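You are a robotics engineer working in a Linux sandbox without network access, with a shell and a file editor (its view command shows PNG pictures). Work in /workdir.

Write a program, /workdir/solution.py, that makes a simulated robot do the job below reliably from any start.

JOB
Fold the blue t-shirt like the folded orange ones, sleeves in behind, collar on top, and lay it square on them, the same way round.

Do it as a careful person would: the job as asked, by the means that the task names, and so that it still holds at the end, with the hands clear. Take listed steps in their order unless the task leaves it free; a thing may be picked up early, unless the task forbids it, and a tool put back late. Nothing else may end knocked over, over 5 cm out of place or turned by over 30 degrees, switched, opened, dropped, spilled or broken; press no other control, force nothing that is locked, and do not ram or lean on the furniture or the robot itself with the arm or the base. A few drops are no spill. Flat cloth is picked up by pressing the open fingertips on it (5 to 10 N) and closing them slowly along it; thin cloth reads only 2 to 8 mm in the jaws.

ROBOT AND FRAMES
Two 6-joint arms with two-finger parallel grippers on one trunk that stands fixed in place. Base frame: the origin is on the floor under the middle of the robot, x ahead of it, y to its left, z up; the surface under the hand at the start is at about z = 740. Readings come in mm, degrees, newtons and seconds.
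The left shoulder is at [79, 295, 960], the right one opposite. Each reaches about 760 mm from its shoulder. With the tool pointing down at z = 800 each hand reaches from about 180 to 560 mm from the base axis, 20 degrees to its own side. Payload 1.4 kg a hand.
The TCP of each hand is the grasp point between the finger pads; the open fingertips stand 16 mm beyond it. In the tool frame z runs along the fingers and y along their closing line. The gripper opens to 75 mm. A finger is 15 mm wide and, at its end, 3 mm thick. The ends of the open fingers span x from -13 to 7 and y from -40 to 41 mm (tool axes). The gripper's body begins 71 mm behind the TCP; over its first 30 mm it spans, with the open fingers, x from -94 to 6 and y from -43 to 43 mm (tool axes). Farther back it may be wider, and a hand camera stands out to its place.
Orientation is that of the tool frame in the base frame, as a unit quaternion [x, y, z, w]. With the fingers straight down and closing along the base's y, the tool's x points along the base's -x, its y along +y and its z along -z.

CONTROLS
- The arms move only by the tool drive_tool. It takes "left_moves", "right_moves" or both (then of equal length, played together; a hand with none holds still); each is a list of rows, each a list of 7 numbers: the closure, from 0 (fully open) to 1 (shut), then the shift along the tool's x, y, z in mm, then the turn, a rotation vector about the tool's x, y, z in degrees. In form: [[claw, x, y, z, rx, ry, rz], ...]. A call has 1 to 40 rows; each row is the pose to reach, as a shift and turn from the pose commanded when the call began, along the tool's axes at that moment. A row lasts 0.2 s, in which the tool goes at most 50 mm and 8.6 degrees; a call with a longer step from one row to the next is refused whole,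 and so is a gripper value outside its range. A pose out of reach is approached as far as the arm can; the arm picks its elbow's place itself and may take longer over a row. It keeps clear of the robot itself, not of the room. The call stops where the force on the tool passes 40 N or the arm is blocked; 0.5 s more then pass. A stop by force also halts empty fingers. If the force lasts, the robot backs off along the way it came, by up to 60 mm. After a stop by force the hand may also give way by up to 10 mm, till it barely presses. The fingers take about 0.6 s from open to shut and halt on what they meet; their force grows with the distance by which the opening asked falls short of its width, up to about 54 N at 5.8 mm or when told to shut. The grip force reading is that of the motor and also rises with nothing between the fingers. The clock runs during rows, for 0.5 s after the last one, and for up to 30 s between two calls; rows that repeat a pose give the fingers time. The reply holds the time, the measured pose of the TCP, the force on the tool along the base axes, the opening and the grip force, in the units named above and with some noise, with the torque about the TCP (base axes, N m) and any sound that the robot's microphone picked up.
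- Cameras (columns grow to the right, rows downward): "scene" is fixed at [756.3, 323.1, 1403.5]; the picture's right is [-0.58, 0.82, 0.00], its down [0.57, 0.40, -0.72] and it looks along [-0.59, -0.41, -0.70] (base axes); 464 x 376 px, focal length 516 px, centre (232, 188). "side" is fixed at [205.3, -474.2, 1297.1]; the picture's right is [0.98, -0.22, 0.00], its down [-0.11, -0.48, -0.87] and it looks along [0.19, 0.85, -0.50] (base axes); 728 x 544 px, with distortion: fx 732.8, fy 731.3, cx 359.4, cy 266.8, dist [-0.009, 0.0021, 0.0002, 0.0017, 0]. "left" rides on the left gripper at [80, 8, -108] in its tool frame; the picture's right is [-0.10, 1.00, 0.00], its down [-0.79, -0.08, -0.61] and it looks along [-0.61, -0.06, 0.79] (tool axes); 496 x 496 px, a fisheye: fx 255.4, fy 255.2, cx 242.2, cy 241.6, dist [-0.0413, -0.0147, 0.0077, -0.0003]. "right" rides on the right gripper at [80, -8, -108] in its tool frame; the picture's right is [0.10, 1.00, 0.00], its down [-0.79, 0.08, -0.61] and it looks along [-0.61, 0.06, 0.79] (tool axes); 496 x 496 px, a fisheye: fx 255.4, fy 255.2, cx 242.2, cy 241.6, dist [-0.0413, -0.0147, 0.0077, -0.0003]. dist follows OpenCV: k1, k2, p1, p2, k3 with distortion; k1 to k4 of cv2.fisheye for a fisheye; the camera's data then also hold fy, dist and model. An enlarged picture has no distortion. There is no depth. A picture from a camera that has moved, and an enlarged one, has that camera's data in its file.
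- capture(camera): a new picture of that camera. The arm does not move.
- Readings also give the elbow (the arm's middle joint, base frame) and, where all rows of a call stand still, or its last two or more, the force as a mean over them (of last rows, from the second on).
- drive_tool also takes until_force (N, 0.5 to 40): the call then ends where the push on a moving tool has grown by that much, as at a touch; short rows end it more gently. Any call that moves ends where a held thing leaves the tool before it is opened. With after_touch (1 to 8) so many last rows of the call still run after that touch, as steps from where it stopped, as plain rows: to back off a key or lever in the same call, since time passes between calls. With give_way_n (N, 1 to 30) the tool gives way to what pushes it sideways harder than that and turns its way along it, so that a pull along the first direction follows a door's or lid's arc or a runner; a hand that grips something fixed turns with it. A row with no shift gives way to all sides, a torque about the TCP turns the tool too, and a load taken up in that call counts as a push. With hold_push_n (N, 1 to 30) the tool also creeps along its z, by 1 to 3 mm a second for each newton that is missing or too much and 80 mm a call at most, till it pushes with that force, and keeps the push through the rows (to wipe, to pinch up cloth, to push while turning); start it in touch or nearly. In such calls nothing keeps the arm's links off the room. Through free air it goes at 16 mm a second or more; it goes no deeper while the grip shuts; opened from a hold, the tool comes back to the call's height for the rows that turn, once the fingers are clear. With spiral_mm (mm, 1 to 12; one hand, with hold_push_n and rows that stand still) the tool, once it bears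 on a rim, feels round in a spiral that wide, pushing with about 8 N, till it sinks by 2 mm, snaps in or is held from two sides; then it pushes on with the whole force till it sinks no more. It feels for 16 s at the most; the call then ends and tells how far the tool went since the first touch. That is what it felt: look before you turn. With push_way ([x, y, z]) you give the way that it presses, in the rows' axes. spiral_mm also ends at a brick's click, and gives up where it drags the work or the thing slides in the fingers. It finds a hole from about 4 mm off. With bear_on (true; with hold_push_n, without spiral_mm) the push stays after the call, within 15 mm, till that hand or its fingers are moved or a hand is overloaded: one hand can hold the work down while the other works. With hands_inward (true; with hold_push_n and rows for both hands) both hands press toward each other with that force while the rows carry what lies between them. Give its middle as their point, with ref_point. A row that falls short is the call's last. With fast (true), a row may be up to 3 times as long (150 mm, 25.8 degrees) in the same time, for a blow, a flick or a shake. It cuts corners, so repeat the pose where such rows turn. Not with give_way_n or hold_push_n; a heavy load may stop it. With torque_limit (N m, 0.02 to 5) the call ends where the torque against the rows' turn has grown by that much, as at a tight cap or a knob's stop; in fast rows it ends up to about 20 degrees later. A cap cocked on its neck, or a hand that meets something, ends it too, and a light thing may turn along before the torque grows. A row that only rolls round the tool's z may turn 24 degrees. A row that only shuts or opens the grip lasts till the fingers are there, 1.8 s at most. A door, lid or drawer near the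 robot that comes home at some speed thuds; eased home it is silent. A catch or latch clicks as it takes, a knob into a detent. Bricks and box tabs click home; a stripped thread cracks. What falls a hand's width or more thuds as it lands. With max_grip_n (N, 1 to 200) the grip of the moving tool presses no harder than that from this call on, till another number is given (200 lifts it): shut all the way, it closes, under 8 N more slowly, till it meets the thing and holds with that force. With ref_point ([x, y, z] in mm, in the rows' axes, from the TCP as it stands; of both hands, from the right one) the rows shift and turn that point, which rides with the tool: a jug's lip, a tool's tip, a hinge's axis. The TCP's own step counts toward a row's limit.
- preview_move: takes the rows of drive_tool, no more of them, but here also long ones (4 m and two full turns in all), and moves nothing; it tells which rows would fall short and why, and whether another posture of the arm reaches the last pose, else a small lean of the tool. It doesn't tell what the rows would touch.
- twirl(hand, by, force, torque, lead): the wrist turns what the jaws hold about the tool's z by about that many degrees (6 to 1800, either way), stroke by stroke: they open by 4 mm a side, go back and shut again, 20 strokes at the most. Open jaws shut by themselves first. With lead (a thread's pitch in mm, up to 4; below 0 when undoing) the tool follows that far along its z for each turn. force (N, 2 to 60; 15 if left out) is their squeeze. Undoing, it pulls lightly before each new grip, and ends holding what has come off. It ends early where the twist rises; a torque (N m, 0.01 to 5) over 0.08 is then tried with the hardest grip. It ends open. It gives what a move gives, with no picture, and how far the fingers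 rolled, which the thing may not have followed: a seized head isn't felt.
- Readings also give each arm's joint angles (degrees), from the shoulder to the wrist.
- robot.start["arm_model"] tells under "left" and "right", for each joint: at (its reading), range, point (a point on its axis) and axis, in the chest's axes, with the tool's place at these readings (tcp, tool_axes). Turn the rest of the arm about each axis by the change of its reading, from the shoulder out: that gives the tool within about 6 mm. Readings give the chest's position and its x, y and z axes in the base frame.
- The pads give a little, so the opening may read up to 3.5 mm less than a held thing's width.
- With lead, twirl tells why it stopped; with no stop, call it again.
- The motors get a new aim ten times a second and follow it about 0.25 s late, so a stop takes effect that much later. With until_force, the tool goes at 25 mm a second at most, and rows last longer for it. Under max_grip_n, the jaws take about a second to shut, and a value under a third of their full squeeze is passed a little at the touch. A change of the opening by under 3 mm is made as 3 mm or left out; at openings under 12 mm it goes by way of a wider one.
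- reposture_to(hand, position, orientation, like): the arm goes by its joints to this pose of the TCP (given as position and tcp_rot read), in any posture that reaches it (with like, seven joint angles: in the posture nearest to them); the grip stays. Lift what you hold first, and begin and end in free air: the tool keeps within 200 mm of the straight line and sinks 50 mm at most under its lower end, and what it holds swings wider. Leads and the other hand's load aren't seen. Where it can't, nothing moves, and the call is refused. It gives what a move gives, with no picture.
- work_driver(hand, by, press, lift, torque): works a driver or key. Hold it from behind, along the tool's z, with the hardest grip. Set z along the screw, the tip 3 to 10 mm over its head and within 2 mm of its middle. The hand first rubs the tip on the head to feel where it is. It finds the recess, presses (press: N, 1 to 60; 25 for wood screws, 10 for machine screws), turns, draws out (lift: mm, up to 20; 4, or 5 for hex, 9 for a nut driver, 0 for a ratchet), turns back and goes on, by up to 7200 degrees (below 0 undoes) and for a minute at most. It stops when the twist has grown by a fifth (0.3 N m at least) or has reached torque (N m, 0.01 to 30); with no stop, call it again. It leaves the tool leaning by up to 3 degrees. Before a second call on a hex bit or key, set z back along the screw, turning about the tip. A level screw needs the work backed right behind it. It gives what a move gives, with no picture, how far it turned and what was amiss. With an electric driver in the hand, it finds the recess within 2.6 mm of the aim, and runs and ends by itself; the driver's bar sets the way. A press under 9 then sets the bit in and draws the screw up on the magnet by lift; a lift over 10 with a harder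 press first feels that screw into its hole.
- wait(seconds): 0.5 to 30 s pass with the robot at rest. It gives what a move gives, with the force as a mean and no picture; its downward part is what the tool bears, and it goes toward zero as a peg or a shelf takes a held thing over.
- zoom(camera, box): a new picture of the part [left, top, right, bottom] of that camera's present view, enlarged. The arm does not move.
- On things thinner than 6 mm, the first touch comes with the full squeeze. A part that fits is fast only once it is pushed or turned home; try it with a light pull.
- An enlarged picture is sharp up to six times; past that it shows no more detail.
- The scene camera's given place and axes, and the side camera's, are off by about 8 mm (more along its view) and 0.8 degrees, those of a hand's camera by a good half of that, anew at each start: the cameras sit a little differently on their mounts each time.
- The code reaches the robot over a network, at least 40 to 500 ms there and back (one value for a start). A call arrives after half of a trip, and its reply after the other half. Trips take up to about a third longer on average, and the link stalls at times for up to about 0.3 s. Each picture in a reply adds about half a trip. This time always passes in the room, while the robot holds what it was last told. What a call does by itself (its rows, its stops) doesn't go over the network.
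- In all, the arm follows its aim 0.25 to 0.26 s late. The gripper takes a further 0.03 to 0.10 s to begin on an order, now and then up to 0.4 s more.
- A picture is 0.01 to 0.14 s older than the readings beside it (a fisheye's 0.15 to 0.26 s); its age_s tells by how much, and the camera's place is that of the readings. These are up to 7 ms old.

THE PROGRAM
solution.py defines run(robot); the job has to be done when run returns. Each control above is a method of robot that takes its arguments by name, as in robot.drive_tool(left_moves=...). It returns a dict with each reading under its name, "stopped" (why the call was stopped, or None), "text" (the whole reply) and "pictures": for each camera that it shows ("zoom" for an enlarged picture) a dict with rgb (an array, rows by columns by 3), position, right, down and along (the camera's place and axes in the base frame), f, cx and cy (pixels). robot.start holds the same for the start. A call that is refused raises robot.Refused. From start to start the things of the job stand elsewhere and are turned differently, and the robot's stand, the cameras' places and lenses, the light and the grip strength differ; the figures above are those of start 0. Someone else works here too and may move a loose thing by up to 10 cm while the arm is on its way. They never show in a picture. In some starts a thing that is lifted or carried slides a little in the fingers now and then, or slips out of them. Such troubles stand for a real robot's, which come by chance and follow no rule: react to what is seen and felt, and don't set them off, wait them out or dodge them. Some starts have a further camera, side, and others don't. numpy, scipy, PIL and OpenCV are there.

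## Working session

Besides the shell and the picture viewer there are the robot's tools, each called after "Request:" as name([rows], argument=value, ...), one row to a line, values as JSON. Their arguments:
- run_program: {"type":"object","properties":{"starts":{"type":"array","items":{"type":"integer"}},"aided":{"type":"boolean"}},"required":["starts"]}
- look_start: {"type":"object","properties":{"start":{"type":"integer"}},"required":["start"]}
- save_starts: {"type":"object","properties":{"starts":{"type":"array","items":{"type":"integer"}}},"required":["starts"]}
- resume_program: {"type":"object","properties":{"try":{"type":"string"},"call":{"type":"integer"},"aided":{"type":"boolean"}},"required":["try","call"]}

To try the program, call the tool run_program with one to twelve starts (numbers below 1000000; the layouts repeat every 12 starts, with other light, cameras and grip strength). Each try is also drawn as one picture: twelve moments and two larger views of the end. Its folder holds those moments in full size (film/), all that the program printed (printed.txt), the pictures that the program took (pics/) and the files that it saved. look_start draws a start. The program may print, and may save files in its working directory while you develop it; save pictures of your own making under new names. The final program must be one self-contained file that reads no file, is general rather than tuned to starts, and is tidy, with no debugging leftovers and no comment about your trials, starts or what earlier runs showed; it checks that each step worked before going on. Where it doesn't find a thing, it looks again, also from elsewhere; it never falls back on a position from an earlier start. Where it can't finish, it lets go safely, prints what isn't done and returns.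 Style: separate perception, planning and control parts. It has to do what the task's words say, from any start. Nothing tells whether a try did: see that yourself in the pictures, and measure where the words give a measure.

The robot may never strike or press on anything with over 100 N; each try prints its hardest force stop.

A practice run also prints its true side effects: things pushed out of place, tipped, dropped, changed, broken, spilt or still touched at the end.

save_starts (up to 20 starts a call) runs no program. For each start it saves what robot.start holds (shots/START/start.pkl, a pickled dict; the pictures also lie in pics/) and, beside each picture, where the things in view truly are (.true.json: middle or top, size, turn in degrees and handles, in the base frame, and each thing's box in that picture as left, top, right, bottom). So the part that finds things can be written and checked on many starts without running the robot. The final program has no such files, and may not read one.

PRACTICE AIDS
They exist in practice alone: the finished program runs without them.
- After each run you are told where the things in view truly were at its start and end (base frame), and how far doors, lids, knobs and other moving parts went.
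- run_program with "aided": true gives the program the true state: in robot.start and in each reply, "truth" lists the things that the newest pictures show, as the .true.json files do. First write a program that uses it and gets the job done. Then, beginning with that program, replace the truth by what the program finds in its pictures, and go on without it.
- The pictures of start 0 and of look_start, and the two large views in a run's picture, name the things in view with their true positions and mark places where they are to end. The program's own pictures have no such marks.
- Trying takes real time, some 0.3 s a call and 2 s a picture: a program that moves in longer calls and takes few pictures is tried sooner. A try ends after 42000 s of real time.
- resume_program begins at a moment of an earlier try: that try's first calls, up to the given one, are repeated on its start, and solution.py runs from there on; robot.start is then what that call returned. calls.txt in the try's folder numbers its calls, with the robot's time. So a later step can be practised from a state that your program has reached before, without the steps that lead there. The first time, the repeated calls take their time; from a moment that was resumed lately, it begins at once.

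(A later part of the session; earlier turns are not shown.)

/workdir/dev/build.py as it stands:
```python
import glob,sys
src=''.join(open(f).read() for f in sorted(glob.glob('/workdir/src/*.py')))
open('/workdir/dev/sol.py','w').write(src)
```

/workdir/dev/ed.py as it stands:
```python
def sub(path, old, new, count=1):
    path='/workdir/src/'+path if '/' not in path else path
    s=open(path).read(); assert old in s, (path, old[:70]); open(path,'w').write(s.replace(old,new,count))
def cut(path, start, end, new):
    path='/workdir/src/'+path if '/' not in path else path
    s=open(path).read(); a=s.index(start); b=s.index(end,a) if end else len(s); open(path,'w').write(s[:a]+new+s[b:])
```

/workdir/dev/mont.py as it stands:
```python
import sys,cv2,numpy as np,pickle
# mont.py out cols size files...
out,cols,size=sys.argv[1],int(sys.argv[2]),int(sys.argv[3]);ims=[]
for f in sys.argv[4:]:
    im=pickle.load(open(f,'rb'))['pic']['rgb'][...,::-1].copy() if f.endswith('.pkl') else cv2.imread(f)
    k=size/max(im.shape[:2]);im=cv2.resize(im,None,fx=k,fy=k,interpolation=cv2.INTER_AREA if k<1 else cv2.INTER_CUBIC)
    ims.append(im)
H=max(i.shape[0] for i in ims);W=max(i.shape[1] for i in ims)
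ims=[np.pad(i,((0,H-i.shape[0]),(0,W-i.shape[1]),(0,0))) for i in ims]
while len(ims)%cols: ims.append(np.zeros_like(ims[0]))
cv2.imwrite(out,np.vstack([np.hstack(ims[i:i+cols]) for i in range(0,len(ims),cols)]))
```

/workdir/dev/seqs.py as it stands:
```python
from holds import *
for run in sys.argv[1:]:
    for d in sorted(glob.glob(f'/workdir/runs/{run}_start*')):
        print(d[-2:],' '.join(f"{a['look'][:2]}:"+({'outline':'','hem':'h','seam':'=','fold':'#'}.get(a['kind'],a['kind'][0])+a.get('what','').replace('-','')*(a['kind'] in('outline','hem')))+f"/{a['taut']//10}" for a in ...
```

```bash
cd /workdir; cat src/f_steps.py
```

```text
# ======================================================================================
# Planning: where to take hold of the shirt, and where to lay it
# ======================================================================================

# Distances of the two long folds from the shirt's middle. They are made narrow, as they spread while the shirt hangs.
HEM_FOLD, TOP_FOLD = 101.0, 95.0
FOLD_CREEP = np.array([6.0, 1.0])  # as a rule, a fold that is laid down comes to lie so far inside its pinches
SEAM, SLEEVE = 153.0, 200.0  # distances of other lines by which the shirt hangs straight
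WING_HANG = 240.0  # how far it then hangs below its middle
HEM_HANG = 455.0  # how far it hangs from the corners of its hem
INSET = 20.0  # of a pinch from the cloth's edge
SIDE_INSET = 34.0  # of the pinches across the strip: they have to take the sides that are folded in
ACROSS_GAP = 120.0  # what that leaves between the hands
STACKING_COST = 1.5  # at most, for the pile to count as within reach of both hands
RETURN_COST = 4.0  # at most, for its way home to count as open
CROWDING_COST = 3.0  # at most, for it to count as out of the way
TOWING_COST = 10.0  # of a strip that has to be drawn to where both hands reach its middle
BRINK_COST = 5.0  # of letting go of a corner beyond the table's edge
TURNABOUT_COST = 3.0  # of a shirt that has to be hung by its hem to get its collar to the other side


@dataclass
class Hold:
    """Two spots by which to hang the shirt, one for each hand."""
    kind: str
    cost: float = 0.0
    spots: np.ndarray = None
    closings: tuple = None
    upright: float = 0.0  # how surely the first spot is on the hem and the second above it; negative the other way round
    hang: float = 440.0
    body: np.ndarray = None  # in a lengthwise hold, the way from the held line to the shirt's middle
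    collar: str = None  # the hand at that end, if laying the shirt down makes the first long fold

    @property
    def lengthwise(self):
        return self.kind in ("seam", "fold")

    @property
    def width(self):
        return NARROW if self.lengthwise else WIDE

    @property
    def stroke(self):
        return 0.0 if self.kind == "hem" else STROKE

    @property
    def leeway(self):
        """By how much the lay's travel may fall short, and one end of the shirt press deeper on the shelf than the other."""
        return {"fold": (20.0, np.inf), "hem": (25.0, 18.0)}.get(self.kind, (55.0, 40.0))

    @property
    def yaw_limit(self):
        """How far the hands may turn from the way their arms point, so as to follow the shirt."""
        return 105 if self.lengthwise else np.interp(norm(self.spots[0] - self.spots[1]), [150, 250], [25, 50])

    def trail(self, face_up):
        """Whether the shirt is to trail ahead of the hands (1) or toward the robot (-1), from where they have more room."""
        if self.lengthwise:
            return np.sign(self.body @ heading(Span.between(*self.spots).angle)) * (1 if face_up else -1)
        return -1 if self.kind == "hem" else 1

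    @property
    def upper_hand(self):
        return "right" if self.upright > 0 else "left"

    def swapped(self):
        return replace(self, spots=self.spots[::-1], closings=self.closings[::-1], upright=-self.upright)


def along_line(kind, cost, ends, out, body):
    """The hold at the ends of a line from the hem to the top edge, which lies `out` from the shirt's middle."""
    way = unit(ends[1] - ends[0])
    return Hold(kind, cost, ends + np.outer([INSET, -INSET], way), (bearing(way) + 90,) * 2, 1.0, WING_HANG + out, body)


def lengthwise_holds(lie, creep):
    """Along a fold line or a side seam: hung from these, the rest of the shirt falls straight. A shirt that has to
    be turned over is held near its seam, since what is outside the hands falls over its front."""
    fold = (HEM_FOLD + creep[0], TOP_FOLD + creep[1])
    lines = [(side, hem, top) for side in (1, -1) for hem in (fold[0], SEAM, max(lie.hem_corner(side) - INSET, 60))
             for top in (fold[1], SEAM, SLEEVE)]
    for side, hem, top in lines:
        ends, misses = lie.line(side * hem, side * top)
        on_fold = (hem, top) == fold
        if norm(ends[1] - ends[0]) > 280:
            cost = 1.5 * (not on_fold if lie.survey.face_up else top < SEAM) + 0.7 * (top == SLEEVE) + abs(top - hem) / 120
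            cost += (np.maximum(misses - 8, 0) / [12 if on_fold else 45, 18]).sum()
            cost += 4.5 * (1 - lie.wing(side)) + max(650 - lie.trust, 0) / 150
            yield along_line("fold" if on_fold else "seam", cost, ends, (hem + 3 * top) / 4, -side * lie.spread.across)


def flank_holds(survey, laid):
    """A shirt that was laid down by its hem lies narrow, with its side seams running on from where it was held. Its
    shoulders may be too near to be pinched at their very edge."""
    doubt = np.interp(survey.area, [105e3, 125e3], [1.5, 0.0])
    for (end, other), inward, short in itertools.product((laid.ends, laid.ends[::-1]), (0.0, 25.0), (0.0, 20.0, 45.0, 70.0)):
        way = unit(400 * laid.trail + inward * unit(other - end))
        ends = end + (survey.shape.stretch(end, way) - [0, short])[:, None] * way
        if norm(ends[1] - ends[0]) > 280:
            cost = 1.5 + doubt + inward / 50 + short / 50 + max(370 - norm(ends[1] - ends[0]), 0) / 40
            yield along_line("seam", cost, ends, SEAM, unit(other - end))


def corner_hold(kind, cost, corners, upright=0.0):
    return Hold(kind, cost, np.array([corner.tip + 26 * corner.inward for corner in corners]),
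                tuple(bearing(corner.inward) + 90 for corner in corners), upright)


def hem_holds(survey, laid):
    """By both corners of the hem: from there all of the shirt falls open. A corner that was held may only look like one."""
    for corners in itertools.permutations(survey.corners(), 2):
        doubt = hem_doubt(survey, *corners)
        if laid:
            doubt += (1.5 if laid.kind == "outline" else 0.5) * sum(laid.depth(corner.tip) < 90 for corner in corners)
        if doubt < 8:
            yield replace(corner_hold("hem", 2.6 + doubt / 3 + max(doubt - 4, 0) / 3, corners), hang=HEM_HANG)


def corner_worths(corners, laid):
    """How likely each corner of the outline is one of the shirt's own: it is sharp and thin, or it hung lowest."""
    worths = np.clip((np.array([corner.sharpness for corner in corners]) - 50) / 90, 0, 1)
    if laid:
        tips = np.array([corner.tip for corner in corners])
        for end, thickness in zip(laid.ends, laid.thicknesses):
            worths += (norm(tips - end) < 80) * np.interp(thickness, [4.0, 6.0], [0.2, -0.3])
        worths = np.maximum(worths, 1.3 * (laid.depth(tips) / max(laid.depth(tips).max(), 120)) ** 4)
    return worths


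def corner_roles(lie, laid, tips):
    """How surely each tip is a corner of the hem, how surely a sleeve, and on which side of the shirt it is. Hung by
    its diagonal between hands wide apart, the shirt has one sleeve lowest, and far from the other."""
    depths = laid.depth(tips) if laid and laid.kind == "outline" and laid.gap > 415 else 0 * tips[:, 0]
    if depths.max() > 150 and lie.spread.score < 560:
        sides = (tips - np.mean(laid.ends, 0)) @ left_of(laid.trail)
        sleeves = (depths == depths.max()) | (laid.times_held(tips) > 0) & (sides * sides[depths.argmax()] < 0)
        return 0 * depths, 1.0 * sleeves, sides
    own = lie.spread.own(tips)
    hems, sleeves = (lie.known * np.clip(1.4 - norm(np.c_[abs(own[:, 0]), own[:, 1]] - point) / reach, 0, 1)
                     for point, reach in ((HEM_CORNER, 80), (SLEEVE_TIP, 130)))
    return hems, sleeves, own[:, 0]


def outline_holds(lie, laid):
    """By two corners of the outline with little cloth beyond their line; best are a corner of the hem and the tip of
    the sleeve above it, or both sleeves."""
    corners, cloth = lie.survey.corners(), lie.survey.grid.points[lie.survey.mask][::9]
    tips, worths = np.array([corner.tip for corner in corners]), corner_worths(corners, laid)
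    hems, sleeves, sides = corner_roles(lie, laid, tips)
    by_sleeves = np.interp(lie.survey.area, [112e3, 124e3], [-0.5, 0.8])
    for i, j in itertools.combinations(np.argsort(sleeves - hems), 2):
        apart, one_side = norm(tips[i] - tips[j]), sides[i] * sides[j] > 0
        beyond = 0.5 - abs(np.mean((cloth - tips[i]) @ left_of(tips[j] - tips[i]) > 0) - 0.5)
        cost = (np.interp(apart, [130, 230, 330, 400, 600], [9.5, 8.0, 7.0, 7.0, 7.4]) - worths[i] - worths[j]
                + (-1.2 if one_side else 1.2) * hems[i] * sleeves[j]
                + np.interp(sleeves[i] * sleeves[j], [0, 1], [3 * beyond, by_sleeves]))
        if apart > 130:
            yield corner_hold("outline", cost, (corners[i], corners[j]), one_side * hems[i] * sleeves[j])


def possible_holds(lie, laid, creep):
    """All holds. Those along the edge that was held last cost more, as it has not been shaken out, and so do those
    at a spot that has been held time after time."""
    holds = [*outline_holds(lie, laid), *hem_holds(lie.survey, laid)]
    if laid and lie.survey.area > 105e3 and laid.kind == "hem":
        holds += flank_holds(lie.survey, laid)
    elif lie.known:
        holds += lengthwise_holds(lie, creep)
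    if not laid:
        return holds
    return [replace(hold, cost=hold.cost + 1.8 * (laid.depth(hold.spots).max() < 90)
                    + 0.3 * np.square(np.maximum(laid.times_held(hold.spots) - 1, 0)).sum()) for hold in holds]


def second_fold(lie, tolerance):
    """How far out the first long fold has come to lie, and the spots and the way to the body for the second one.
    Nothing of that where the shirt does not lie well, and no second fold if the first is too far off."""
    if not (lie.known and lie.survey.face_up):
        return np.zeros(2), None
    side, heights = max((1, -1), key=lie.wing), np.linspace(40, 400, 10)
    edge = np.array([lie.survey.shape.stretch(lie.spread.on_table((0, v)), -side * lie.spread.across)[1] for v in heights])
    weights = np.where(lie.survey.borne(lie.spread.on_table(np.c_[-side * edge, heights])), 1.0, 0.1)
    line = np.polyfit(heights, edge, 1, w=weights)
    off = np.polyval(line, [0, top_edge(TOP_FOLD)]) - [HEM_FOLD, TOP_FOLD]
    ends, misses = lie.line(*side * ([HEM_FOLD, TOP_FOLD] - off))
    flaws = [max(weights * abs(edge - np.polyval(line, heights))) / 14, lie.panel_flaw(-side * 75, side * 115) / 18,
             misses.max() / 22, (1 - lie.wing(side)) / 0.35, (PRINT_AREA - lie.survey.print_area) / 1800]
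    print('flaws', np.round(flaws, 2), *np.round(off))  # DEV
    if max(flaws) > tolerance:
        return np.zeros(2), None
    spots = ends + np.outer([INSET, -INSET], unit(ends[1] - ends[0]))
    return off, (spots, -side * lie.spread.across) if max(abs(off) / [26, 17]) < tolerance else None


def cross_section(survey, box, along):
    """The span from edge to edge of the garment, `along` from its box's middle."""
    right, left = np.median([survey.shape.stretch(box.point(along + step, 0), left_of(box.along)) for step in (0, 15, 30)], 0)
    return Span(box.point(along, (right + left) / 2), box.angle, left - right)


def across_pinch(space, span, scoop=False):
    """The cost and the poses of pinching there, the hands facing each other and a little ahead. To scoop up a fold,
    they slide onto it."""
    spots, sides = [span.place(hand) for hand in HANDS], np.array([1.0, -1.0])
    if space.calibration.table.outside(spots).max() > -20:
        return np.inf, None
    if scoop:
        return space.together(spots, span.angle + 15 * sides, 10, span.angle - 75 * sides, GRIP * heading(span.angle), (20, 20))
    return space.together(spots, span.angle + 5 * sides, 15, tilts=(20, 20))


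def across_pinches(space, span, scoop=False):
    """The poses that pinch there, and then those that pinch a little off, with more room between the arms."""
    for ahead, wider in ((0, 0), (0, 8), (7, 15), (0 if scoop else -10, 15)):
        _, poses = across_pinch(space, span.moved(ahead, wider), scoop)
        if poses:
            yield poses


@functools.lru_cache(None)
def across_cost(calibration, x, y, up):
    return across_pinch(Space(calibration), Span(np.array([x, y]), up, ACROSS_GAP - 8))[0]


def halving_toes(held):
    """Hung by its middle, the strip flares toward the collar. A skew pinch narrows one half and widens the other."""
    return np.interp(held.skews, [-10, 0, 20], [32, 24, 18])


def stacking_toes(held, chest):
    """Hung by its fold, the shirt flares beyond the width that it had at its chest; here a skew pinch narrows both halves."""
    return np.clip(np.interp(chest, [190, 240], [27, 43]) - held.skews, 0, 30)


def overreach(spans, ahead):
    """The cost of holding cloth aloft so far ahead of the spans: a stretched arm cannot turn its fingers inward."""
    return sum(np.maximum(norm(spans.place(hand, ahead) - shoulder(hand)[:2]) - 660, 0) / 55 for hand in HANDS) ** 2


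def brushing(spans, twist):
    """The cost of the shirt hanging against the shelf at these spans; if it does so at one end only, that end folds under."""
    cloth = replace(spans, gap=max(spans.gap + 40, 400))
    left, right, middle = (np.maximum(10 - SHELF.outside(place), 0) for place in (*map(cloth.place, HANDS), spans.middle))
    return (middle / 60) ** 2 + ((left - right) / twist) ** 2


def swept(spans, trail, hang):
    """The part of the table that the cloth and the fingers pass over in a lay."""
    return Rectangle(spans.moved(trail * (hang / 2 - 35)).middle, spans.angle, hang + 70, max(spans.gap, 0.85 * hang) + 50)


def trailed(way, pull, distance, box):
    """Which way a garment's edge leads once it has been drawn so far in the direction `pull`."""
    arm = box.length / 2 - GRIP / 2
    pivot = arm + (box.length ** 2 + box.width ** 2) / (13 * arm)
    return pull + 2 * np.degrees(np.arctan(np.tan(np.radians(wrap(way - pull)) / 2) * np.exp(-distance / pivot)))


@dataclass
class Lay:
    """Where the hands end when they lay the cloth, and how far ahead of that they begin."""
    span: Span
    travel: float
    cost: float


@dataclass
class Tow:
    """One hand's pinch on an edge, and the stops through which it draws it."""
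    hand: str
    pose: np.ndarray
    stops: list


class Planner:
    """Chooses poses and places so that each step is in reach and leaves the next one in reach."""

    def __init__(self, space, pile_home=None, balked=()):
        self.space, self.table, self.pile_home = space, space.calibration.table, pile_home
        self.one_push, self.two_pushes, self.one_drag = (
            PileMover(space.calibration, [replace(pusher, cost=pusher.cost + balked.count(pusher)) for pusher in pushers], depth)
            for pushers, depth in ((PUSHERS, 1), (PUSHERS, 2), (DRAGGERS, 1)))
        self.reach = functools.partial(holding_reach, space.calibration)

    def home(self):
        """A good place to lay the shirt, however it is held."""
< truncated lines 290-363 >
...return min(cheapest(reaches[:, i] - reaches[:, i].min(), lambda k: self._pinch_cost(sequels[k][0].pick(i), sequels[k][1]) / 3, 3)[1], 4.0)

        index, cost = cheapest(costs, closeness, 1500 if hold.collar else 100)
        return Lay(spans.pick(index), travels[index], cost)

    def _pinch_cost(self, span, play):
        """The cost of both hands pinching at this span, with some room for the cloth lying a little elsewhere."""
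        return np.mean([min(self.space.together([span.place(hand, off) for hand in HANDS], [span.angle] * 2, play)[0], 12)
                        for off in (-18, 18)])

    def spreading(self, lie, holds, start):
        """The best of these holds that is in reach, the poses that pinch it, and its lay."""
        holds = [either for hold in holds for either in (hold, hold.swapped())]
        costs = [hold.cost + self.handicap(hold) for hold in holds]
        plan = functools.lru_cache(None)(lambda i: self._hanging(holds[i], lie.survey.face_up, start))
        index, cost = cheapest(costs, lambda i: plan(i)[0] / 5, 400) if holds else (0, np.inf)
        return plan(index)[1] if cost < np.inf else None

    def _hanging(self, hold, face_up, start):
        """The effort of taking this hold and of laying the shirt down from it, and the plan for that."""
        span, play = Span.between(*hold.spots), {"fold": 20, "seam": 40}.get(hold.kind, 60)
        if abs(wrap(span.angle)) > 125 or not self.space.together(hold.spots, hold.closings, play)[1]:
            return np.inf, None
        hold = replace(hold, collar=hold.upper_hand if hold.kind == "fold" and face_up else None)
        lay = self.lay(hold, max(span.gap + 15, 290 if hold.kind == "hem" else 400), hold.trail(face_up))
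        turn = wrap(lay.span.angle - span.angle)
        wishes = [outward(hand, lay.span.place(hand, min(lay.travel / 2, 0))) for hand in HANDS]
        if hold.lengthwise:
            wishes = [wish + wrap(lay.span.angle + 90 - wish, 180) for wish in wishes]
        effort, poses = self.space.together(hold.spots, hold.closings, play, np.array(wishes) - turn)
        if not poses:
            return np.inf, None
        if hold.collar:
            effort += 3 * np.clip(lay.cost - min(self.fold_costs[self.collar_hand]) - 1, 0, 4)
        yaws = [limited_yaw(hand, lay.span.place(hand), poses[hand][YAW] + turn, 130) - lay.span.angle for hand in HANDS]
        for wrung, low_limit in enumerate((105, 40) if hold.kind == "seam" else (105,)):
            lay.span = replace(lay.span, yaws=yaws, limit=hold.yaw_limit, low_limit=low_limit)
            route = Route(self.space, start)
            add_pinch(route, poses, hold.width)
            add_hanging(route, lay, hold.hang + 70)
            add_spreading(route, lay, hold)
            if route.possible():
                return effort + abs(turn) / 90 + 2 * wrung, (hold, poses, lay)
        return np.inf, None

    def widened(self, lay, hold, gap, start):
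        """The lay anew for a shirt that has been pulled out to `gap`; a slacker one if the arms have no room for that."""
        for slack, (share, low_limit) in itertools.product((0, 20, 50), ((1, 105), (1, 40), (0.5, 40))):
            found = self.lay(hold, gap - slack, np.sign(lay.travel))
            found.span = replace(found.span, yaws=lay.span.yaws, limit=share * hold.yaw_limit, low_limit=low_limit)
            route = Route(self.space, start)
            add_spreading(route, found, hold)
            if route.possible():
                break
        return found

    def fetching(self, survey):
        """The hand that best reaches a corner of the outline, and its pose there."""
        options = [(cost - corner.sharpness / 60, hand, pose) for corner in survey.corners() for hand in HANDS
                   for stance in [self.space.stance(hand, corner.tip + 32 * corner.inward, bearing(corner.inward) + 90, 60)]
                   for cost, pose in zip(stance.costs[:1], stance.poses)]
        if not options:
            raise Unreachable("the shirt is out of reach")
        return min(options, key=lambda option: option[0])[1:]

    def tucking(self, spots, body):
        """The poses that pinch the second long fold, and which way of their span the body lies."""
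        ways = [self.space.together(spots[order] + GRIP * body, [bearing(body)] * 2, 20, slide=GRIP * body)
                for order in ([0, 1], [1, 0]) if abs(wrap(Span.between(*spots[order]).angle)) < 110]
        _, poses = min(ways, key=lambda way: way[0])
        if not poses:
            raise Unreachable("the second long fold is out of reach")
        return poses, np.sign(body @ heading(Span.held_by(poses).angle))

    def halving_cost(self, middle, up):
        """The cost of pinching across a strip at `middle`, with some room for it lying a little elsewhere."""
        def cost(place):
            return across_cost(self.space.calibration, *15 * np.round(place / 15), 5 * round(wrap(up) / 5))

        if cost(middle) == np.inf:
            return np.inf
        return np.mean([min(cost(middle + 15 * heading(up + turn)), 10) for turn in (0, 90, 180, 270)])

    def halving(self, span, width, start):
        """The poses that pinch across the strip at this span, and its lay; nothing if that is out of reach."""
        for poses in across_pinches(self.space, span):
            lay = self.packet_lay(Span.held_by(poses), width)
            route = Route(self.space, start)
            add_pinch(route, poses, WIDE)
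            add_halving(route, lay)
            if route.possible():
                return poses, lay
        return None

    def packet_lay(self, held, width):
        """Where to lay the shirt that hangs by its middle, so that both hands can take it to the pile from there."""
        spans = self._spans(held.gap + TAUT, np.arange(-100.0, 101, 5), 20)
        spans = replace(spans, yaws=held.yaws, tilts=held.tilts, toes=halving_toes(held))
        yaws = dict(zip(HANDS, held.yaws))
        costs, travels = self._lay_costs(Hold("middle", hang=HALF_HANG), spans, 1, lambda hand, place: [
            natural_yaw(hand, place, spans.angle + yaws[hand], spans.limit)])
        for hand in HANDS:
            off = wrap(spans.angle + yaws[hand] - outward(hand, spans.place(hand)))
            costs += (np.maximum(abs(off) - spans.limit, 0) / 25) ** 2 + 14 * overhang(self.table, spans.place(hand, -NARROW), 28)
        costs += overreach(spans, travels)
        packets = Rectangle(spans.moved(HALF_HANG - FOLDED_LENGTH / 2).middle, spans.angle, FOLDED_LENGTH, width)
        costs += 5 * overhang(self.table, packets.corners(), 0).sum(0)
        near = np.nonzero(costs < costs.min() + 8)[0]
        folds = spans.pick(near)
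        crowded = Space(self.space.calibration, replace(self.berth, length=self.berth.length + 40, width=self.berth.width + 40))
        costs = (costs[near] + np.minimum(self._inward_cost(folds, 0, 10, -GRIP - 15), 8)
                 + (wrap(folds.angle - self.berth.angle) / 60) ** 2 + crowding(packets.pick(near), self.berth, 50))

        def tightness(index):
            span = folds.pick(index)
            poses = np.array(list(span.poses(self.space, 15).values()))
            pickups = [across_pinch(crowded, span.moved(*off), scoop=True)[0] for off in ((-12, -TAUT), (-32, 15))]
            return max(8 - self.space.margins(poses).min(), 0) ** 2 / 16 + np.minimum(pickups, 12).mean()

        index, cost = cheapest(costs, tightness, 400)
        return Lay(folds.pick(index), travels[near[index]], cost)

    def _hitch_cost(self, hand, hitch, way):
        return np.maximum(*(self.reach(hand, 0).cost(hitch + out * heading(way), way + 90, way - 90) for out in (0, GRIP)))

    def _inward_cost(self, spans, height, *aheads):
        """The cost of both hands standing at the spans, and ahead of them, with their fingers sloping toward each other."""
        return sum(np.max([self.reach(hand, height).cost(spans.place(hand, ahead), spans.angle - 90 * SIDE[hand],
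                                                   spans.angle - 70 * SIDE[hand]) for ahead in aheads], 0) for hand in HANDS)

    def stacking_cost(self, piles):
        """The cost of laying the folded shirt on a pile that stands there."""
        spans = Span(piles.point(FOLDED_LENGTH / 2 - HALF_HANG, 0), piles.angle, ACROSS_GAP + TAUT)
        return np.sqrt(overreach(spans, HALF_HANG)) + np.minimum(
            self._inward_cost(spans, PILE_HEIGHT + 15, 0, -NARROW)
            + self._inward_cost(spans, PILE_HEIGHT + HALF_HANG + 25, HALF_HANG + 5), 5)

    def _return_cost(self, pile, movers):
        """Nothing if one of these movers brings the pile home with ease, even from a little farther off."""
        pile, cost = replace(pile, centre=pile.centre + 12 * unit(pile.centre - self.pile_home.centre)), np.inf
        for mover in movers:
            cost = cost if cost < 8 else min(cost, mover.homing(pile, self.pile_home)[0])
        return 0.6 * max(cost - 4, 0)

    def _shoves(self, goal_cost, garment, way_back):
        """The pushes that leave the bare pile well placed, and where one of the movers `way_back` can bring it home from."""
        plans = [mover.plan(self.space.pile, goal_cost, garment, lambda end: self._return_cost(end, way_back))
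                 for mover in (self.two_pushes, self.one_drag)]
        return min(plans, key=lambda plan: plan[0])[1]

    def clearing(self, garment):
        """The pushes that take the pile from where the shirt is best spread, if it is much in the way."""
        free = Planner(Space(self.space.calibration)).home
        if self.home.cost < free.cost + CROWDING_COST:
            return []
        return self._shoves(lambda piles: 4 * np.sqrt(crowding(piles, swept(free.span, 1, free.travel + 90), 10)), garment,
                            (self.one_drag, self.one_push))

    def berthing(self, garment):
        """The pushes to where both hands reach over the pile, even if it ends a little off."""
        def cost(piles):
            return 2 * sum(self.stacking_cost(replace(piles, centre=piles.point(8, 8 * side), angle=piles.angle + 5 * side))
                           for side in (1, -1))

        pile, way_back = self.space.pile, (self.one_push, self.two_pushes)
        if self.stacking_cost(pile) < STACKING_COST and self._return_cost(pile, way_back) < RETURN_COST:
            return []
        return self._shoves(cost, garment, way_back)

    def squaring(self, slip):
        """The drag that takes the pile's upper shirt back by as much as it has slipped, in the pile's axes."""
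        pile = self.space.pile
        dragger = min((dragger for dragger in DRAGGERS if not dragger.ahead), key=lambda dragger: dragger.cost + dragger.tilt / 100
                      + pushing_reach(self.space.calibration, dragger).cost([pile.centre, pile.point(*-2 * slip)], 0.0).sum())
        return Shove(pile, 0, dragger, 0.0, bearing(-slip), 0.0, norm(slip) - 6)

    def homing(self, garment):
        """The pushes that bring the pile home. With no garment beside it, the shirt lies on it, and it is not dragged."""
        movers = (self.two_pushes, self.one_drag) if garment else (self.two_pushes,)
        return min((mover.homing(self.space.pile, self.pile_home, garment) for mover in movers), key=lambda plan: plan[0])[1]

    def berth(self):
        """Where the pile will stand once both hands reach over it; the far end of their reach is left for the shirt."""
        pile, spans = self.space.pile, self._spans(0.0, np.arange(-60.0, 61, 15), 20)
        packets = Rectangle(spans.middle, spans.angle, pile.length + 40, pile.width + 40)
        costs = (self.stacking_cost(packets) + 2 * overhang(self.table, packets.corners(), -15).sum(0) + crowding(packets, pile)
                 - norm(packets.centre - pile.centre) / 300)
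        shoves = self.berthing(packets.pick(costs.argmin()))
        return shoves[-1].goal if shoves else self.space.pile

    def stacking(self, fold):
        """The poses that pinch the folded shirt at this fold."""
        poses = next(across_pinches(self.space, fold, scoop=True), None)
        if not poses:
            raise Unreachable("the folded shirt is out of reach")
        return poses

    def pile_lay(self, packet, held):
        """The lay that brings the shirt, pinched at this span, square onto the pile; and how far it hangs."""
        pile, along = self.space.pile, packet.local(held.middle)[0]
        span = replace(held, middle=pile.point(along + 5, 0), angle=pile.angle, floor=PILE_HEIGHT)
        hang = packet.length / 2 - along
        return Lay(span.moved(wider=TAUT), hang + 5, 0.0), hang

    def haul(self, garment, edges, next_cost):
        """The straight tow along the table, by one of these edges, that leaves the garment best for the next step."""
        options = []
        for turn in edges:
            box = leading_with(garment, turn)
            arm = box.length / 2 - GRIP
            hitch = box.point(arm, 0)
            off, distance = (a.ravel() for a in np.meshgrid(np.arange(-90.0, 91, 7.5), np.arange(30.0, 451, 30)))
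            costs = distance / 300 + (off / 60) ** 2
            for share in (0.5, 1.0):
                end = hitch + share * distance[:, None] * heading(box.angle + off)
                way = trailed(box.angle, box.angle + off, share * distance, box)
                moved = Rectangle(end - arm * heading(way), way, box.length, box.width)
                costs += crowding(moved, self.space.pile) / 2 + 2 * overhang(self.table, moved.corners(), 0).sum(0)
            costs += np.maximum(35 - self.space.pile.outside(end + 70 * heading(way)), 0) / 6
            for hand in HANDS:
                reach = (self._hitch_cost(hand, hitch[None], box.angle)
                         + self.reach(hand, 12).cost(end + 55 * heading(way), *(way + np.array([[60], [90], [120], [-60], [-90], [-120]]))))
                index, cost = cheapest(costs + reach, lambda i: next_cost(leading_with(moved.pick(i), -turn)))
                options.append((cost, hand, hitch, box.angle, off[index], distance[index], box))
        cost, hand, hitch, way, off, distance, box = min(options, key=lambda option: option[0])
        if cost == np.inf:
            raise Unreachable("the shirt cannot be drawn to where both hands reach it")
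        return self._tow(hand, [(hitch + run * heading(way + off), 16.0, trailed(way, way + off, run, box))
                                for run in (distance + GRIP / 2) * np.array([0, 0.1, 0.4, 0.7, 1])])

    def _tow(self, hand, stops):
        (hitch, _, way), (end, _, last_way) = stops[0], stops[-1]
        wish = outward(hand, (hitch + end) / 2) - wrap(last_way - way) / 2
        stance = self.space.stance(hand, hitch, way, 20, wish + wrap(way + 90 - wish, 180), -GRIP * heading(way))
        if not len(stance.costs):
            raise Unreachable("the edge of the shirt is out of reach")
        return Tow(hand, stance.poses[0], stops)
```

```bash
cd /workdir/dev; cat > /tmp/e.py <<'E'
from ed import *
sub('f_steps.py',"for ahead, wider in ((0, 0), (0, 8), (7, 15), (0 if scoop else -10, 15)):","for ahead, wider in ((0, 0), (0, 8), (7, 15), (0 if scoop else -10, 15), (14, 15), (14, 25)):")
E
PYTHONPATH=. python3 /tmp/e.py; python3 build.py; cp sol.py sol043.py
```

```text
(no output)
```

Request:
run_program(starts=[148,149,152,160,161,164,172,173,176,147,153,154], aided=true)

```text
start 148: the program ran to its end; ended at 962 s after 662 calls; force stops 0; side effects: none; picture: runs/043_start148/film.png
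truly, at the start (base frame, mm): blue t-shirt middle [459.0, -356.0, 766.0], its own corners (two of the hem, then the upper outer ends) [[419.0, -313.0, 746.0], [472.0, -321.0, 742.0], [431.0, -377.0, 741.0], [596.0, -305.0, 747.0]], the middle of its top edge [509.0, -381.0, 742.0], 20% lying open; folded orange t-shirt middle [141.0, -578.0, 771.0], turned -158.0 degrees; folded orange t-shirt middle [146.0, -572.0, 750.0], turned -161.0 degrees
truly, at the end (base frame, mm): blue t-shirt middle [552.0, -283.0, 751.0], its own corners (two of the hem, then the upper outer ends) [[350.0, -261.0, 744.0], [478.0, -505.0, 742.0], [688.0, -386.0, 747.0], [476.0, -62.0, 755.0]], the middle of its top edge [477.0, -294.0, 742.0], 53% lying open
41 steps ['>> TIMEOUT\n']

start 149: the program ran to its end; ended at 1190 s after 664 calls; force stops 1, the hardest at 40 N; side effects: ct pile was pushed out of place; picture: runs/043_start149/film.png
truly, at the start (base frame, mm): blue t-shirt middle [392.0, 265.0, 766.0], its own corners (two of the hem, then the upper outer ends) [[383.0, 206.0, 746.0], [357.0, 253.0, 742.0], [425.0, 256.0, 741.0], [266.0, 339.0, 747.0]], the middle of its top edge [380.0, 319.0, 742.0], 20% lying open; folded orange t-shirt middle [611.0, 74.0, 771.0], turned -58.0 degrees; folded orange t-shirt middle [609.0, 73.0, 750.0], turned -61.0 degrees
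truly, at the end (base frame, mm): blue t-shirt middle [609.0, 28.0, 796.0], its own corners (two of the hem, then the upper outer ends) [[666.0, 126.0, 783.0], [729.0, 32.0, 783.0], [659.0, 54.0, 793.0], [677.0, 22.0, 805.0]], the middle of its top edge [714.0, 101.0, 782.0], 27% lying open; folded orange t-shirt middle [603.0, 45.0, 771.0], turned -58.0 degrees; folded orange t-shirt middle [641.0, -7.0, 750.0], turned -57.0 degrees
50 steps ['>> DONE None False\n']

start 152: the program ran to its end; ended at 1128 s after 558 calls; force stops 0; side effects: none; picture: runs/043_start152/film.png
truly, at the start (base frame, mm): blue t-shirt middle [281.0, -335.0, 766.0], its own corners (two of the hem, then the upper outer ends) [[235.0, -296.0, 746.0], [289.0, -298.0, 742.0], [256.0, -359.0, 741.0], [410.0, -266.0, 747.0]], the middle of its top edge [333.0, -352.0, 742.0], 20% lying open; folded orange t-shirt middle [109.0, -698.0, 771.0], turned -122.0 degrees; folded orange t-shirt middle [115.0, -691.0, 750.0], turned -125.0 degrees
truly, at the end (base frame, mm): blue t-shirt middle [118.0, -706.0, 794.0], its own corners (two of the hem, then the upper outer ends) [[240.0, -759.0, 786.0], [158.0, -860.0, 778.0], [172.0, -731.0, 799.0], [157.0, -724.0, 790.0]], the middle of its top edge [192.0, -785.0, 789.0], 29% lying open; folded orange t-shirt middle [128.0, -713.0, 771.0], turned -132.0 degrees; folded orange t-shirt middle [133.0, -716.0, 750.0], turned -134.0 degrees
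38 steps ['>> DONE None False\n']

start 160: the program ran to its end; ended at 1067 s after 639 calls; force stops 0; side effects: none; picture: runs/043_start160/film.png
truly, at the start (base frame, mm): blue t-shirt middle [459.0, -356.0, 766.0], its own corners (two of the hem, then the upper outer ends) [[419.0, -313.0, 746.0], [472.0, -321.0, 742.0], [431.0, -377.0, 741.0], [596.0, -305.0, 747.0]], the middle of its top edge [509.0, -381.0, 742.0], 20% lying open; folded orange t-shirt middle [141.0, -578.0, 771.0], turned -158.0 degrees; folded orange t-shirt middle [146.0, -572.0, 750.0], turned -161.0 degrees
truly, at the end (base frame, mm): blue t-shirt middle [501.0, -284.0, 754.0], its own corners (two of the hem, then the upper outer ends) [[453.0, -68.0, 742.0], [293.0, -176.0, 752.0], [480.0, -426.0, 741.0], [701.0, -240.0, 742.0]], the middle of its top edge [602.0, -316.0, 760.0], 47% lying open; folded orange t-shirt middle [141.0, -578.0, 771.0], turned -158.0 degrees; folded orange t-shirt middle [146.0, -572.0, 750.0], turned -161.0 degrees
47 steps ['>> TIMEOUT\n']

start 161: the program ran to its end; ended at 2112 s after 1146 calls; force stops 0; side effects: ct pile was pushed out of place; ct pile was pushed out of place; picture: runs/043_start161/film.png
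truly, at the start (base frame, mm): blue t-shirt middle [392.0, 265.0, 766.0], its own corners (two of the hem, then the upper outer ends) [[383.0, 206.0, 746.0], [357.0, 253.0, 742.0], [425.0, 256.0, 741.0], [266.0, 339.0, 747.0]], the middle of its top edge [380.0, 319.0, 742.0], 20% lying open; folded orange t-shirt middle [611.0, 74.0, 771.0], turned -58.0 degrees; folded orange t-shirt middle [609.0, 73.0, 750.0], turned -61.0 degrees
truly, at the end (base frame, mm): blue t-shirt middle [357.0, 315.0, 759.0], its own corners (two of the hem, then the upper outer ends) [[444.0, 363.0, 742.0], [421.0, 256.0, 759.0], [384.0, 311.0, 752.0], [421.0, 308.0, 782.0]], the middle of its top edge [491.0, 322.0, 748.0], 24% lying open; folded orange t-shirt middle [429.0, 155.0, 750.0], turned -79.0 degrees
79 steps ['>> TIMEOUT\n']

start 164: the program ran to its end; ended at 847 s after 438 calls; force stops 0; side effects: none; picture: runs/043_start164/film.png
truly, at the start (base frame, mm): blue t-shirt middle [281.0, -335.0, 766.0], its own corners (two of the hem, then the upper outer ends) [[235.0, -296.0, 746.0], [289.0, -298.0, 742.0], [256.0, -359.0, 741.0], [410.0, -266.0, 747.0]], the middle of its top edge [333.0, -352.0, 742.0], 20% lying open
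truly, at the end (base frame, mm): blue t-shirt middle [125.0, -722.0, 795.0], its own corners (two of the hem, then the upper outer ends) [[231.0, -780.0, 783.0], [196.0, -836.0, 793.0], [172.0, -739.0, 815.0], [182.0, -733.0, 796.0]], the middle of its top edge [213.0, -797.0, 796.0], 27% lying open; folded orange t-shirt middle [136.0, -733.0, 771.0], turned -127.0 degrees; folded orange t-shirt middle [142.0, -733.0, 750.0], turned -130.0 degrees
31 steps ['>> DONE None True\n']

start 172: the program ran to its end; ended at 1056 s after 734 calls; force stops 0; side effects: none; picture: runs/043_start172/film.png
truly, at the start (base frame, mm): blue t-shirt middle [459.0, -356.0, 766.0], its own corners (two of the hem, then the upper outer ends) [[419.0, -313.0, 746.0], [472.0, -321.0, 742.0], [431.0, -377.0, 741.0], [596.0, -305.0, 747.0]], the middle of its top edge [509.0, -381.0, 742.0], 20% lying open; folded orange t-shirt middle [141.0, -578.0, 771.0], turned -158.0 degrees; folded orange t-shirt middle [146.0, -572.0, 750.0], turned -161.0 degrees
truly, at the end (base frame, mm): blue t-shirt middle [465.0, -285.0, 747.0], its own corners (two of the hem, then the upper outer ends) [[528.0, -541.0, 742.0], [700.0, -408.0, 762.0], [442.0, -144.0, 741.0], [267.0, -328.0, 741.0]], the middle of its top edge [337.0, -107.0, 742.0], 71% lying open
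55 steps ['>> TIMEOUT\n']

start 173: the program ran to its end; ended at 1077 s after 690 calls; force stops 0; side effects: ct pile was pushed out of place; picture: runs/043_start173/film.png
truly, at the start (base frame, mm): blue t-shirt middle [392.0, 265.0, 766.0], its own corners (two of the hem, then the upper outer ends) [[383.0, 206.0, 746.0], [357.0, 253.0, 742.0], [425.0, 256.0, 741.0], [266.0, 339.0, 747.0]], the middle of its top edge [380.0, 319.0, 742.0], 20% lying open; folded orange t-shirt middle [611.0, 74.0, 771.0], turned -58.0 degrees; folded orange t-shirt middle [609.0, 73.0, 750.0], turned -61.0 degrees
truly, at the end (base frame, mm): blue t-shirt middle [416.0, 296.0, 755.0], its own corners (two of the hem, then the upper outer ends) [[274.0, 227.0, 768.0], [398.0, 502.0, 760.0], [579.0, 402.0, 743.0], [434.0, 118.0, 747.0]], the middle of its top edge [545.0, 186.0, 746.0], 44% lying open
43 steps ['>> TIMEOUT\n']

start 176: the program ran to its end; ended at 2338 s after 1065 calls; force stops 0; side effects: ct pile was pushed out of place; ct pile was pushed out of place; ct tee is still touched; picture: runs/043_start176/film.png
truly, at the start (base frame, mm): blue t-shirt middle [281.0, -335.0, 766.0], its own corners (two of the hem, then the upper outer ends) [[235.0, -296.0, 746.0], [289.0, -298.0, 742.0], [256.0, -359.0, 741.0], [410.0, -266.0, 747.0]], the middle of its top edge [333.0, -352.0, 742.0], 20% lying open; folded orange t-shirt middle [109.0, -698.0, 771.0], turned -122.0 degrees; folded orange t-shirt middle [115.0, -691.0, 750.0], turned -125.0 degrees
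truly, at the end (base frame, mm): blue t-shirt middle [211.0, -209.0, 780.0], its own corners (two of the hem, then the upper outer ends) [[244.0, -249.0, 766.0], [140.0, -288.0, 746.0], [165.0, -255.0, 862.0], [203.0, -266.0, 777.0]], the middle of its top edge [239.0, -279.0, 758.0], 13% lying open; folded orange t-shirt middle [189.0, -669.0, 750.0], turned -124.0 degrees; folded orange t-shirt middle [496.0, -618.0, 750.0], turned -58.0 degrees
77 steps ['>> TIMEOUT\n']

start 147: the program ran to its end; ended at 569 s after 346 calls; force stops 0; side effects: none; picture: runs/043_start147/film.png
truly, at the start (base frame, mm): blue t-shirt middle [553.0, 35.0, 766.0], its own corners (two of the hem, then the upper outer ends) [[507.0, -4.0, 746.0], [518.0, 49.0, 742.0], [572.0, 6.0, 741.0], [508.0, 174.0, 747.0]], the middle of its top edge [580.0, 83.0, 742.0], 20% lying open; folded orange t-shirt middle [443.0, -321.0, 771.0], turned -93.0 degrees; folded orange t-shirt middle [441.0, -320.0, 750.0], turned -96.0 degrees
truly, at the end (base frame, mm): blue t-shirt middle [444.0, -332.0, 794.0], its own corners (two of the hem, then the upper outer ends) [[560.0, -318.0, 783.0], [536.0, -379.0, 789.0], [519.0, -340.0, 788.0], [486.0, -372.0, 806.0]], the middle of its top edge [563.0, -332.0, 784.0], 28% lying open; folded orange t-shirt middle [447.0, -322.0, 771.0], turned -98.0 degrees; folded orange t-shirt middle [445.0, -327.0, 750.0], turned -100.0 degrees
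26 steps ['>> DONE None False\n']

start 153: the program ran to its end; ended at 415 s after 252 calls; force stops 0; side effects: none; picture: runs/043_start153/film.png
truly, at the start (base frame, mm): blue t-shirt middle [520.0, 70.0, 766.0], its own corners (two of the hem, then the upper outer ends) [[461.0, 64.0, 746.0], [500.0, 101.0, 742.0], [520.0, 35.0, 741.0], [562.0, 210.0, 747.0]], the middle of its top edge [570.0, 95.0, 742.0], 20% lying open; folded orange t-shirt middle [512.0, -353.0, 771.0], turned -114.0 degrees; folded orange t-shirt middle [511.0, -345.0, 750.0], turned -116.0 degrees
truly, at the end (base frame, mm): blue t-shirt middle [502.0, -336.0, 795.0], its own corners (two of the hem, then the upper outer ends) [[621.0, -286.0, 785.0], [600.0, -414.0, 786.0], [542.0, -340.0, 786.0], [550.0, -382.0, 795.0]], the middle of its top edge [616.0, -377.0, 784.0], 28% lying open; folded orange t-shirt middle [517.0, -342.0, 771.0], turned -106.0 degrees; folded orange t-shirt middle [513.0, -349.0, 750.0], turned -108.0 degrees
17 steps ['>> DONE None False\n']

start 154: the program ran to its end; ended at 674 s after 342 calls; force stops 0; side effects: none; picture: runs/043_start154/film.png
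truly, at the start (base frame, mm): blue t-shirt middle [499.0, 90.0, 766.0], its own corners (two of the hem, then the upper outer ends) [[454.0, 50.0, 746.0], [464.0, 103.0, 742.0], [519.0, 61.0, 741.0], [452.0, 228.0, 747.0]], the middle of its top edge [525.0, 139.0, 742.0], 20% lying open; folded orange t-shirt middle [469.0, -330.0, 771.0], turned -65.0 degrees; folded orange t-shirt middle [466.0, -327.0, 750.0], turned -68.0 degrees
truly, at the end (base frame, mm): blue t-shirt middle [456.0, -335.0, 797.0], its own corners (two of the hem, then the upper outer ends) [[508.0, -235.0, 798.0], [586.0, -373.0, 785.0], [524.0, -297.0, 795.0], [503.0, -324.0, 788.0]], the middle of its top edge [557.0, -290.0, 786.0], 27% lying open; folded orange t-shirt middle [469.0, -330.0, 771.0], turned -65.0 degrees; folded orange t-shirt middle [466.0, -327.0, 750.0], turned -68.0 degrees
21 steps ['>> DONE None False\n']
```

```bash
cd /workdir/dev; python3 seqs.py 043
```

```text
47 02:H0S1/39 03:S0x/29 04:H0N/43 05:hH1S0/31 06:hH0H1/18 07:=/41 08:H1S0/32 09:=/37 10:#/43 11:#/44 12:#/44 13:=/43 14:#/44 15:=/41 16:#/45
48 02:H0x/0 05:H0x/38 06:H1x/38 07:H0S1/38 08:=/36 09:=/43 10:H1S0/39 11:H0N/46 12:=/40 13:Nx/44 14:=/38 15:#/42 16:S0x/35 17:Nx/39 19:S0x/42 20:xx/28 21:Nx/34 22:xx/23 23:hS0x/24 24:H1S0/31 25:hNS1/30 26:=/37 27:H0S1/38 28:H1S0/38 29:hH0H1/18 30:S1x/34 31:hH0H1/34 32:hNS1/29 33:H0H1/24 34:H0S1/33 35:H0N/39 36:H1S0/28 37:H0S1/31 38:hH1S0/23 39:=/31
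49 06:H0S1/41 07:H1S1/51 08:H1x/44 09:=/43 10:hH0H1/28 11:=/33 12:#/42 13:=/42 16:#/45
52 03:Nx/23 04:hS0x/20 05:=/37 06:H1x/46 07:H1S0/24 09:H1x/42 10:H0x/34 11:H1N/52 12:S0x/21 13:hNS1/24 14:hH0H1/25 15:=/31 16:=/41 17:#/44 18:=/42 21:#/43 22:=/43 25:#/44
53 02:H0S1/37 03:S0x/30 04:hH1S0/23 05:H0S1/27 06:hH0H1/22 07:NS0/22 08:hH0H1/27 09:=/38 10:#/44
54 02:H0S1/39 03:S0x/18 04:H0S0/46 05:hNS1/25 06:=/36 07:hxx/14 08:hH1x/27 09:NS1/27 10:S0S1/37 11:H1S0/23 12:hH0S1/26 13:=/29 14:hH0H1/24 15:=/37 16:=/39 17:#/43
60 05:H1x/43 06:S0S1/34 07:S0x/28 08:hNS1/29 09:=/37 10:hH0S1/39 11:hH0H1/29 12:=/37 13:NS1/21 14:hH0H1/28 15:=/37 16:H0x/27 17:H1x/27 18:=/40 19:=/42 20:#/43 21:=/41 22:#/44 23:=/43 24:#/44 26:H1x/44 27:=/38 28:H1S0/36 29:=/42 30:S0x/31 31:hNx/34 32:=/36 33:#/45 34:#/44 38:xx/11 39:hH0x/28 40:H1x/28
61 08:H0S1/40 09:hH1S0/16 10:H0S1/29 11:NS0/33 12:hH0H1/28 13:=/37 14:=/37 15:#/43 97:H0S0/48 98:S0S1/45 99:H0S0/52 10:S1x/24 10:H1x/39 10:H0S1/36 10:H1S0/33 10:hH0H1/25 10:=/33 10:S0S1/42 10:hH0H1/27 10:=/31 11:#/42 11:=/41 11:#/44
64 03:S1x/22 04:hH0H1/21 05:=/44 06:H1S0/32 07:hNS1/19 08:=/45 09:hH0H1/18 10:H1N/40 11:H0S1/38 12:=/39 13:H1S1/49 14:NS0/31 15:hH0H1/29 16:=/37 17:#/44
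72 04:H0N/37 05:H1S0/40 06:=/44 07:hS0S1/30 08:=/0 09:hH0H1/24 10:=/29 11:xx/33 12:H0H1/28 13:NS1/27 14:hH0H1/19 15:=/35 16:hH1x/30 17:=/37 18:H0S1/34 19:S0S1/47 20:hH0H1/34 21:=/33 22:H1S0/38 23:=/45 24:=/42 25:#/44 26:#/45 27:#/43 28:=/41 29:#/43 30:=/42 31:#/44 32:=/43 33:#/44 34:=/43 35:#/42 36:=/44 37:#/43 38:=/42 39:#/44 40:=/40 41:#/43 45:=/43
73 12:H0S1/40 13:S0x/31 14:H0H1/19 15:NS1/21 16:hH0H1/23 17:=/36 18:=/41 21:#/43 22:=/41 23:#/44 26:xx/11 27:H0x/12 28:H1S0/36 29:S0S1/33 30:hH0H1/31 31:=/30 32:H0S1/34 33:=/38 34:=/40 35:#/44 38:H1x/22 39:hH1x/26 40:xx/15 41:Nx/27 42:H0S0/35 43:Nx/40 44:S1x/44 45:NS0/21 46:H0S1/35 47:S0x/31 48:H0H1/29
76 03:S1x/23 04:hH1x/27 05:=/34 06:=/42 07:#/43 08:=/43 09:#/45
```

```bash
cd /workdir/dev; f=""; for s in 147 153 154 149 152 164; do f="$f $(ls ../runs/043_start$s/top_*inspect_blue.png | tail -1) $(ls -v ../runs/043_start$s/top_*restore_blue.png | tail -1)"; done; python3 mont.py /tmp/m.png 4 400 $f; python3 endg.py 043
```

```text
43_147 f1 -12.0 -5.0 STRIP 0.64 L468 [195 186 181 181 184] p1 P7.4/6.7 t28,32 s-5,-10 PACK 0.7 L241 [184 190 201 214 212] c0 P6.5/6.1 t13,28 s20,5 FINAL 0.7 L244 [188 204 221 225 222] c94 sq 0.59
43_149 f1 -20.0 0.0 STRIP 0.94 L460 [205 188 176 168 169] p-4 P9.6/8.6 t28,32 s-5,-10 PACK 1.12 L241 [182 179 195 209 186] c0 P8.3/7.8 t21,15 s12,18 FINAL 0.78 L237 [177 190 200 211 192] c0 sq 0.66
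43_152 f1 -19.0 2.0 STRIP 0.4 L475 [192 184 181 177 177] p-1 P6.0/8.1 t28,24 s-5,0 PACK 0.9 L239 [186 199 203 205 211] c0 P6.8/5.6 t24,27 s9,5 FINAL 1.0 L241 [187 206 221 231 213] c269 sq 0.64
43_153 f1 -24.0 5.0 STRIP 0.96 L466 [210 187 172 172 172] p-13 P7.8/7.8 t24,22 s0,5 PACK 1.0 L250 [190 219 233 221 192] c112 P7.8/8.1 t21,26 s15,10 FINAL 0.92 L246 [191 207 219 222 206] c81 sq 0.35
43_154 f1 5.0 9.0 STRIP 0.49 L468 [194 176 176 177 185] p-1 P7.6/7.3 t24,32 s0,-10 PACK 0.93 L230 [185 189 204 219 203] c0 P6.7/7.0 t12,20 s19,10 FINAL 0.69 L227 [178 191 200 212 212] c0 sq 0.49
43_160 f1 -12.0 7.0 STRIP 1.19 L468 [217 209 202 196 176] p-4
43_160 f1 -5.0 -13.0 STRIP 0.95 L475 [186 181 182 187 192] p-10 P2.1 tow 0.32 L477 [192 180 182 191 153] P7.8/6.9 t20,18 s15,20 PACK 5.83 L240 [207 226 241 240 230] c2331
43_161 f1 -22.0 2.0 STRIP 0.63 L468 [209 189 183 187 176] p-6 P2.2 tow 0.74 L468 [208 193 186 179 173] P5.8/8.3 t20,22 s15,5 PACK 0.95 L246 [193 208 221 226 212] c19
43_161 f1 -1.0 -0.0 STRIP 0.54 L461 [205 187 180 182 193] p0 P8.6/6.1 t24,32 s0,-10 PACK 1.37 L239 [182 188 202 218 193] c100
43_164 f1 -23.0 -8.0 STRIP 0.67 L474 [215 189 189 185 188] p5 P6.3/6.3 t28,28 s-5,-5 PACK 1.04 L246 [189 197 201 207 186] c31 P6.9/6.6 t26,18 s9,16 FINAL 0.85 L248 [196 203 214 218 202] c112 sq 0.39
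43_173 f1 -17.0 8.0 STRIP 0.58 L476 [201 190 186 181 193] p-7 P6.0/6.8 t22,24 s5,0 PACK 1.56 L238 [190 191 189 216 201] c0
43_173 f1 -11.0 16.0 STRIP 0.45 L473 [191 180 180 190 190] p11 P4.7/5.9 t24,28 s0,-5 PACK 2.06 L249 [194 203 214 232 184] c825
43_176 f1 -23.0 -7.0 STRIP 0.47 L464 [197 190 184 175 180] p6 P5.9/6.3 t32,28 s-10,-5 PACK 1.17 L244 [185 190 190 195 217] c0
```

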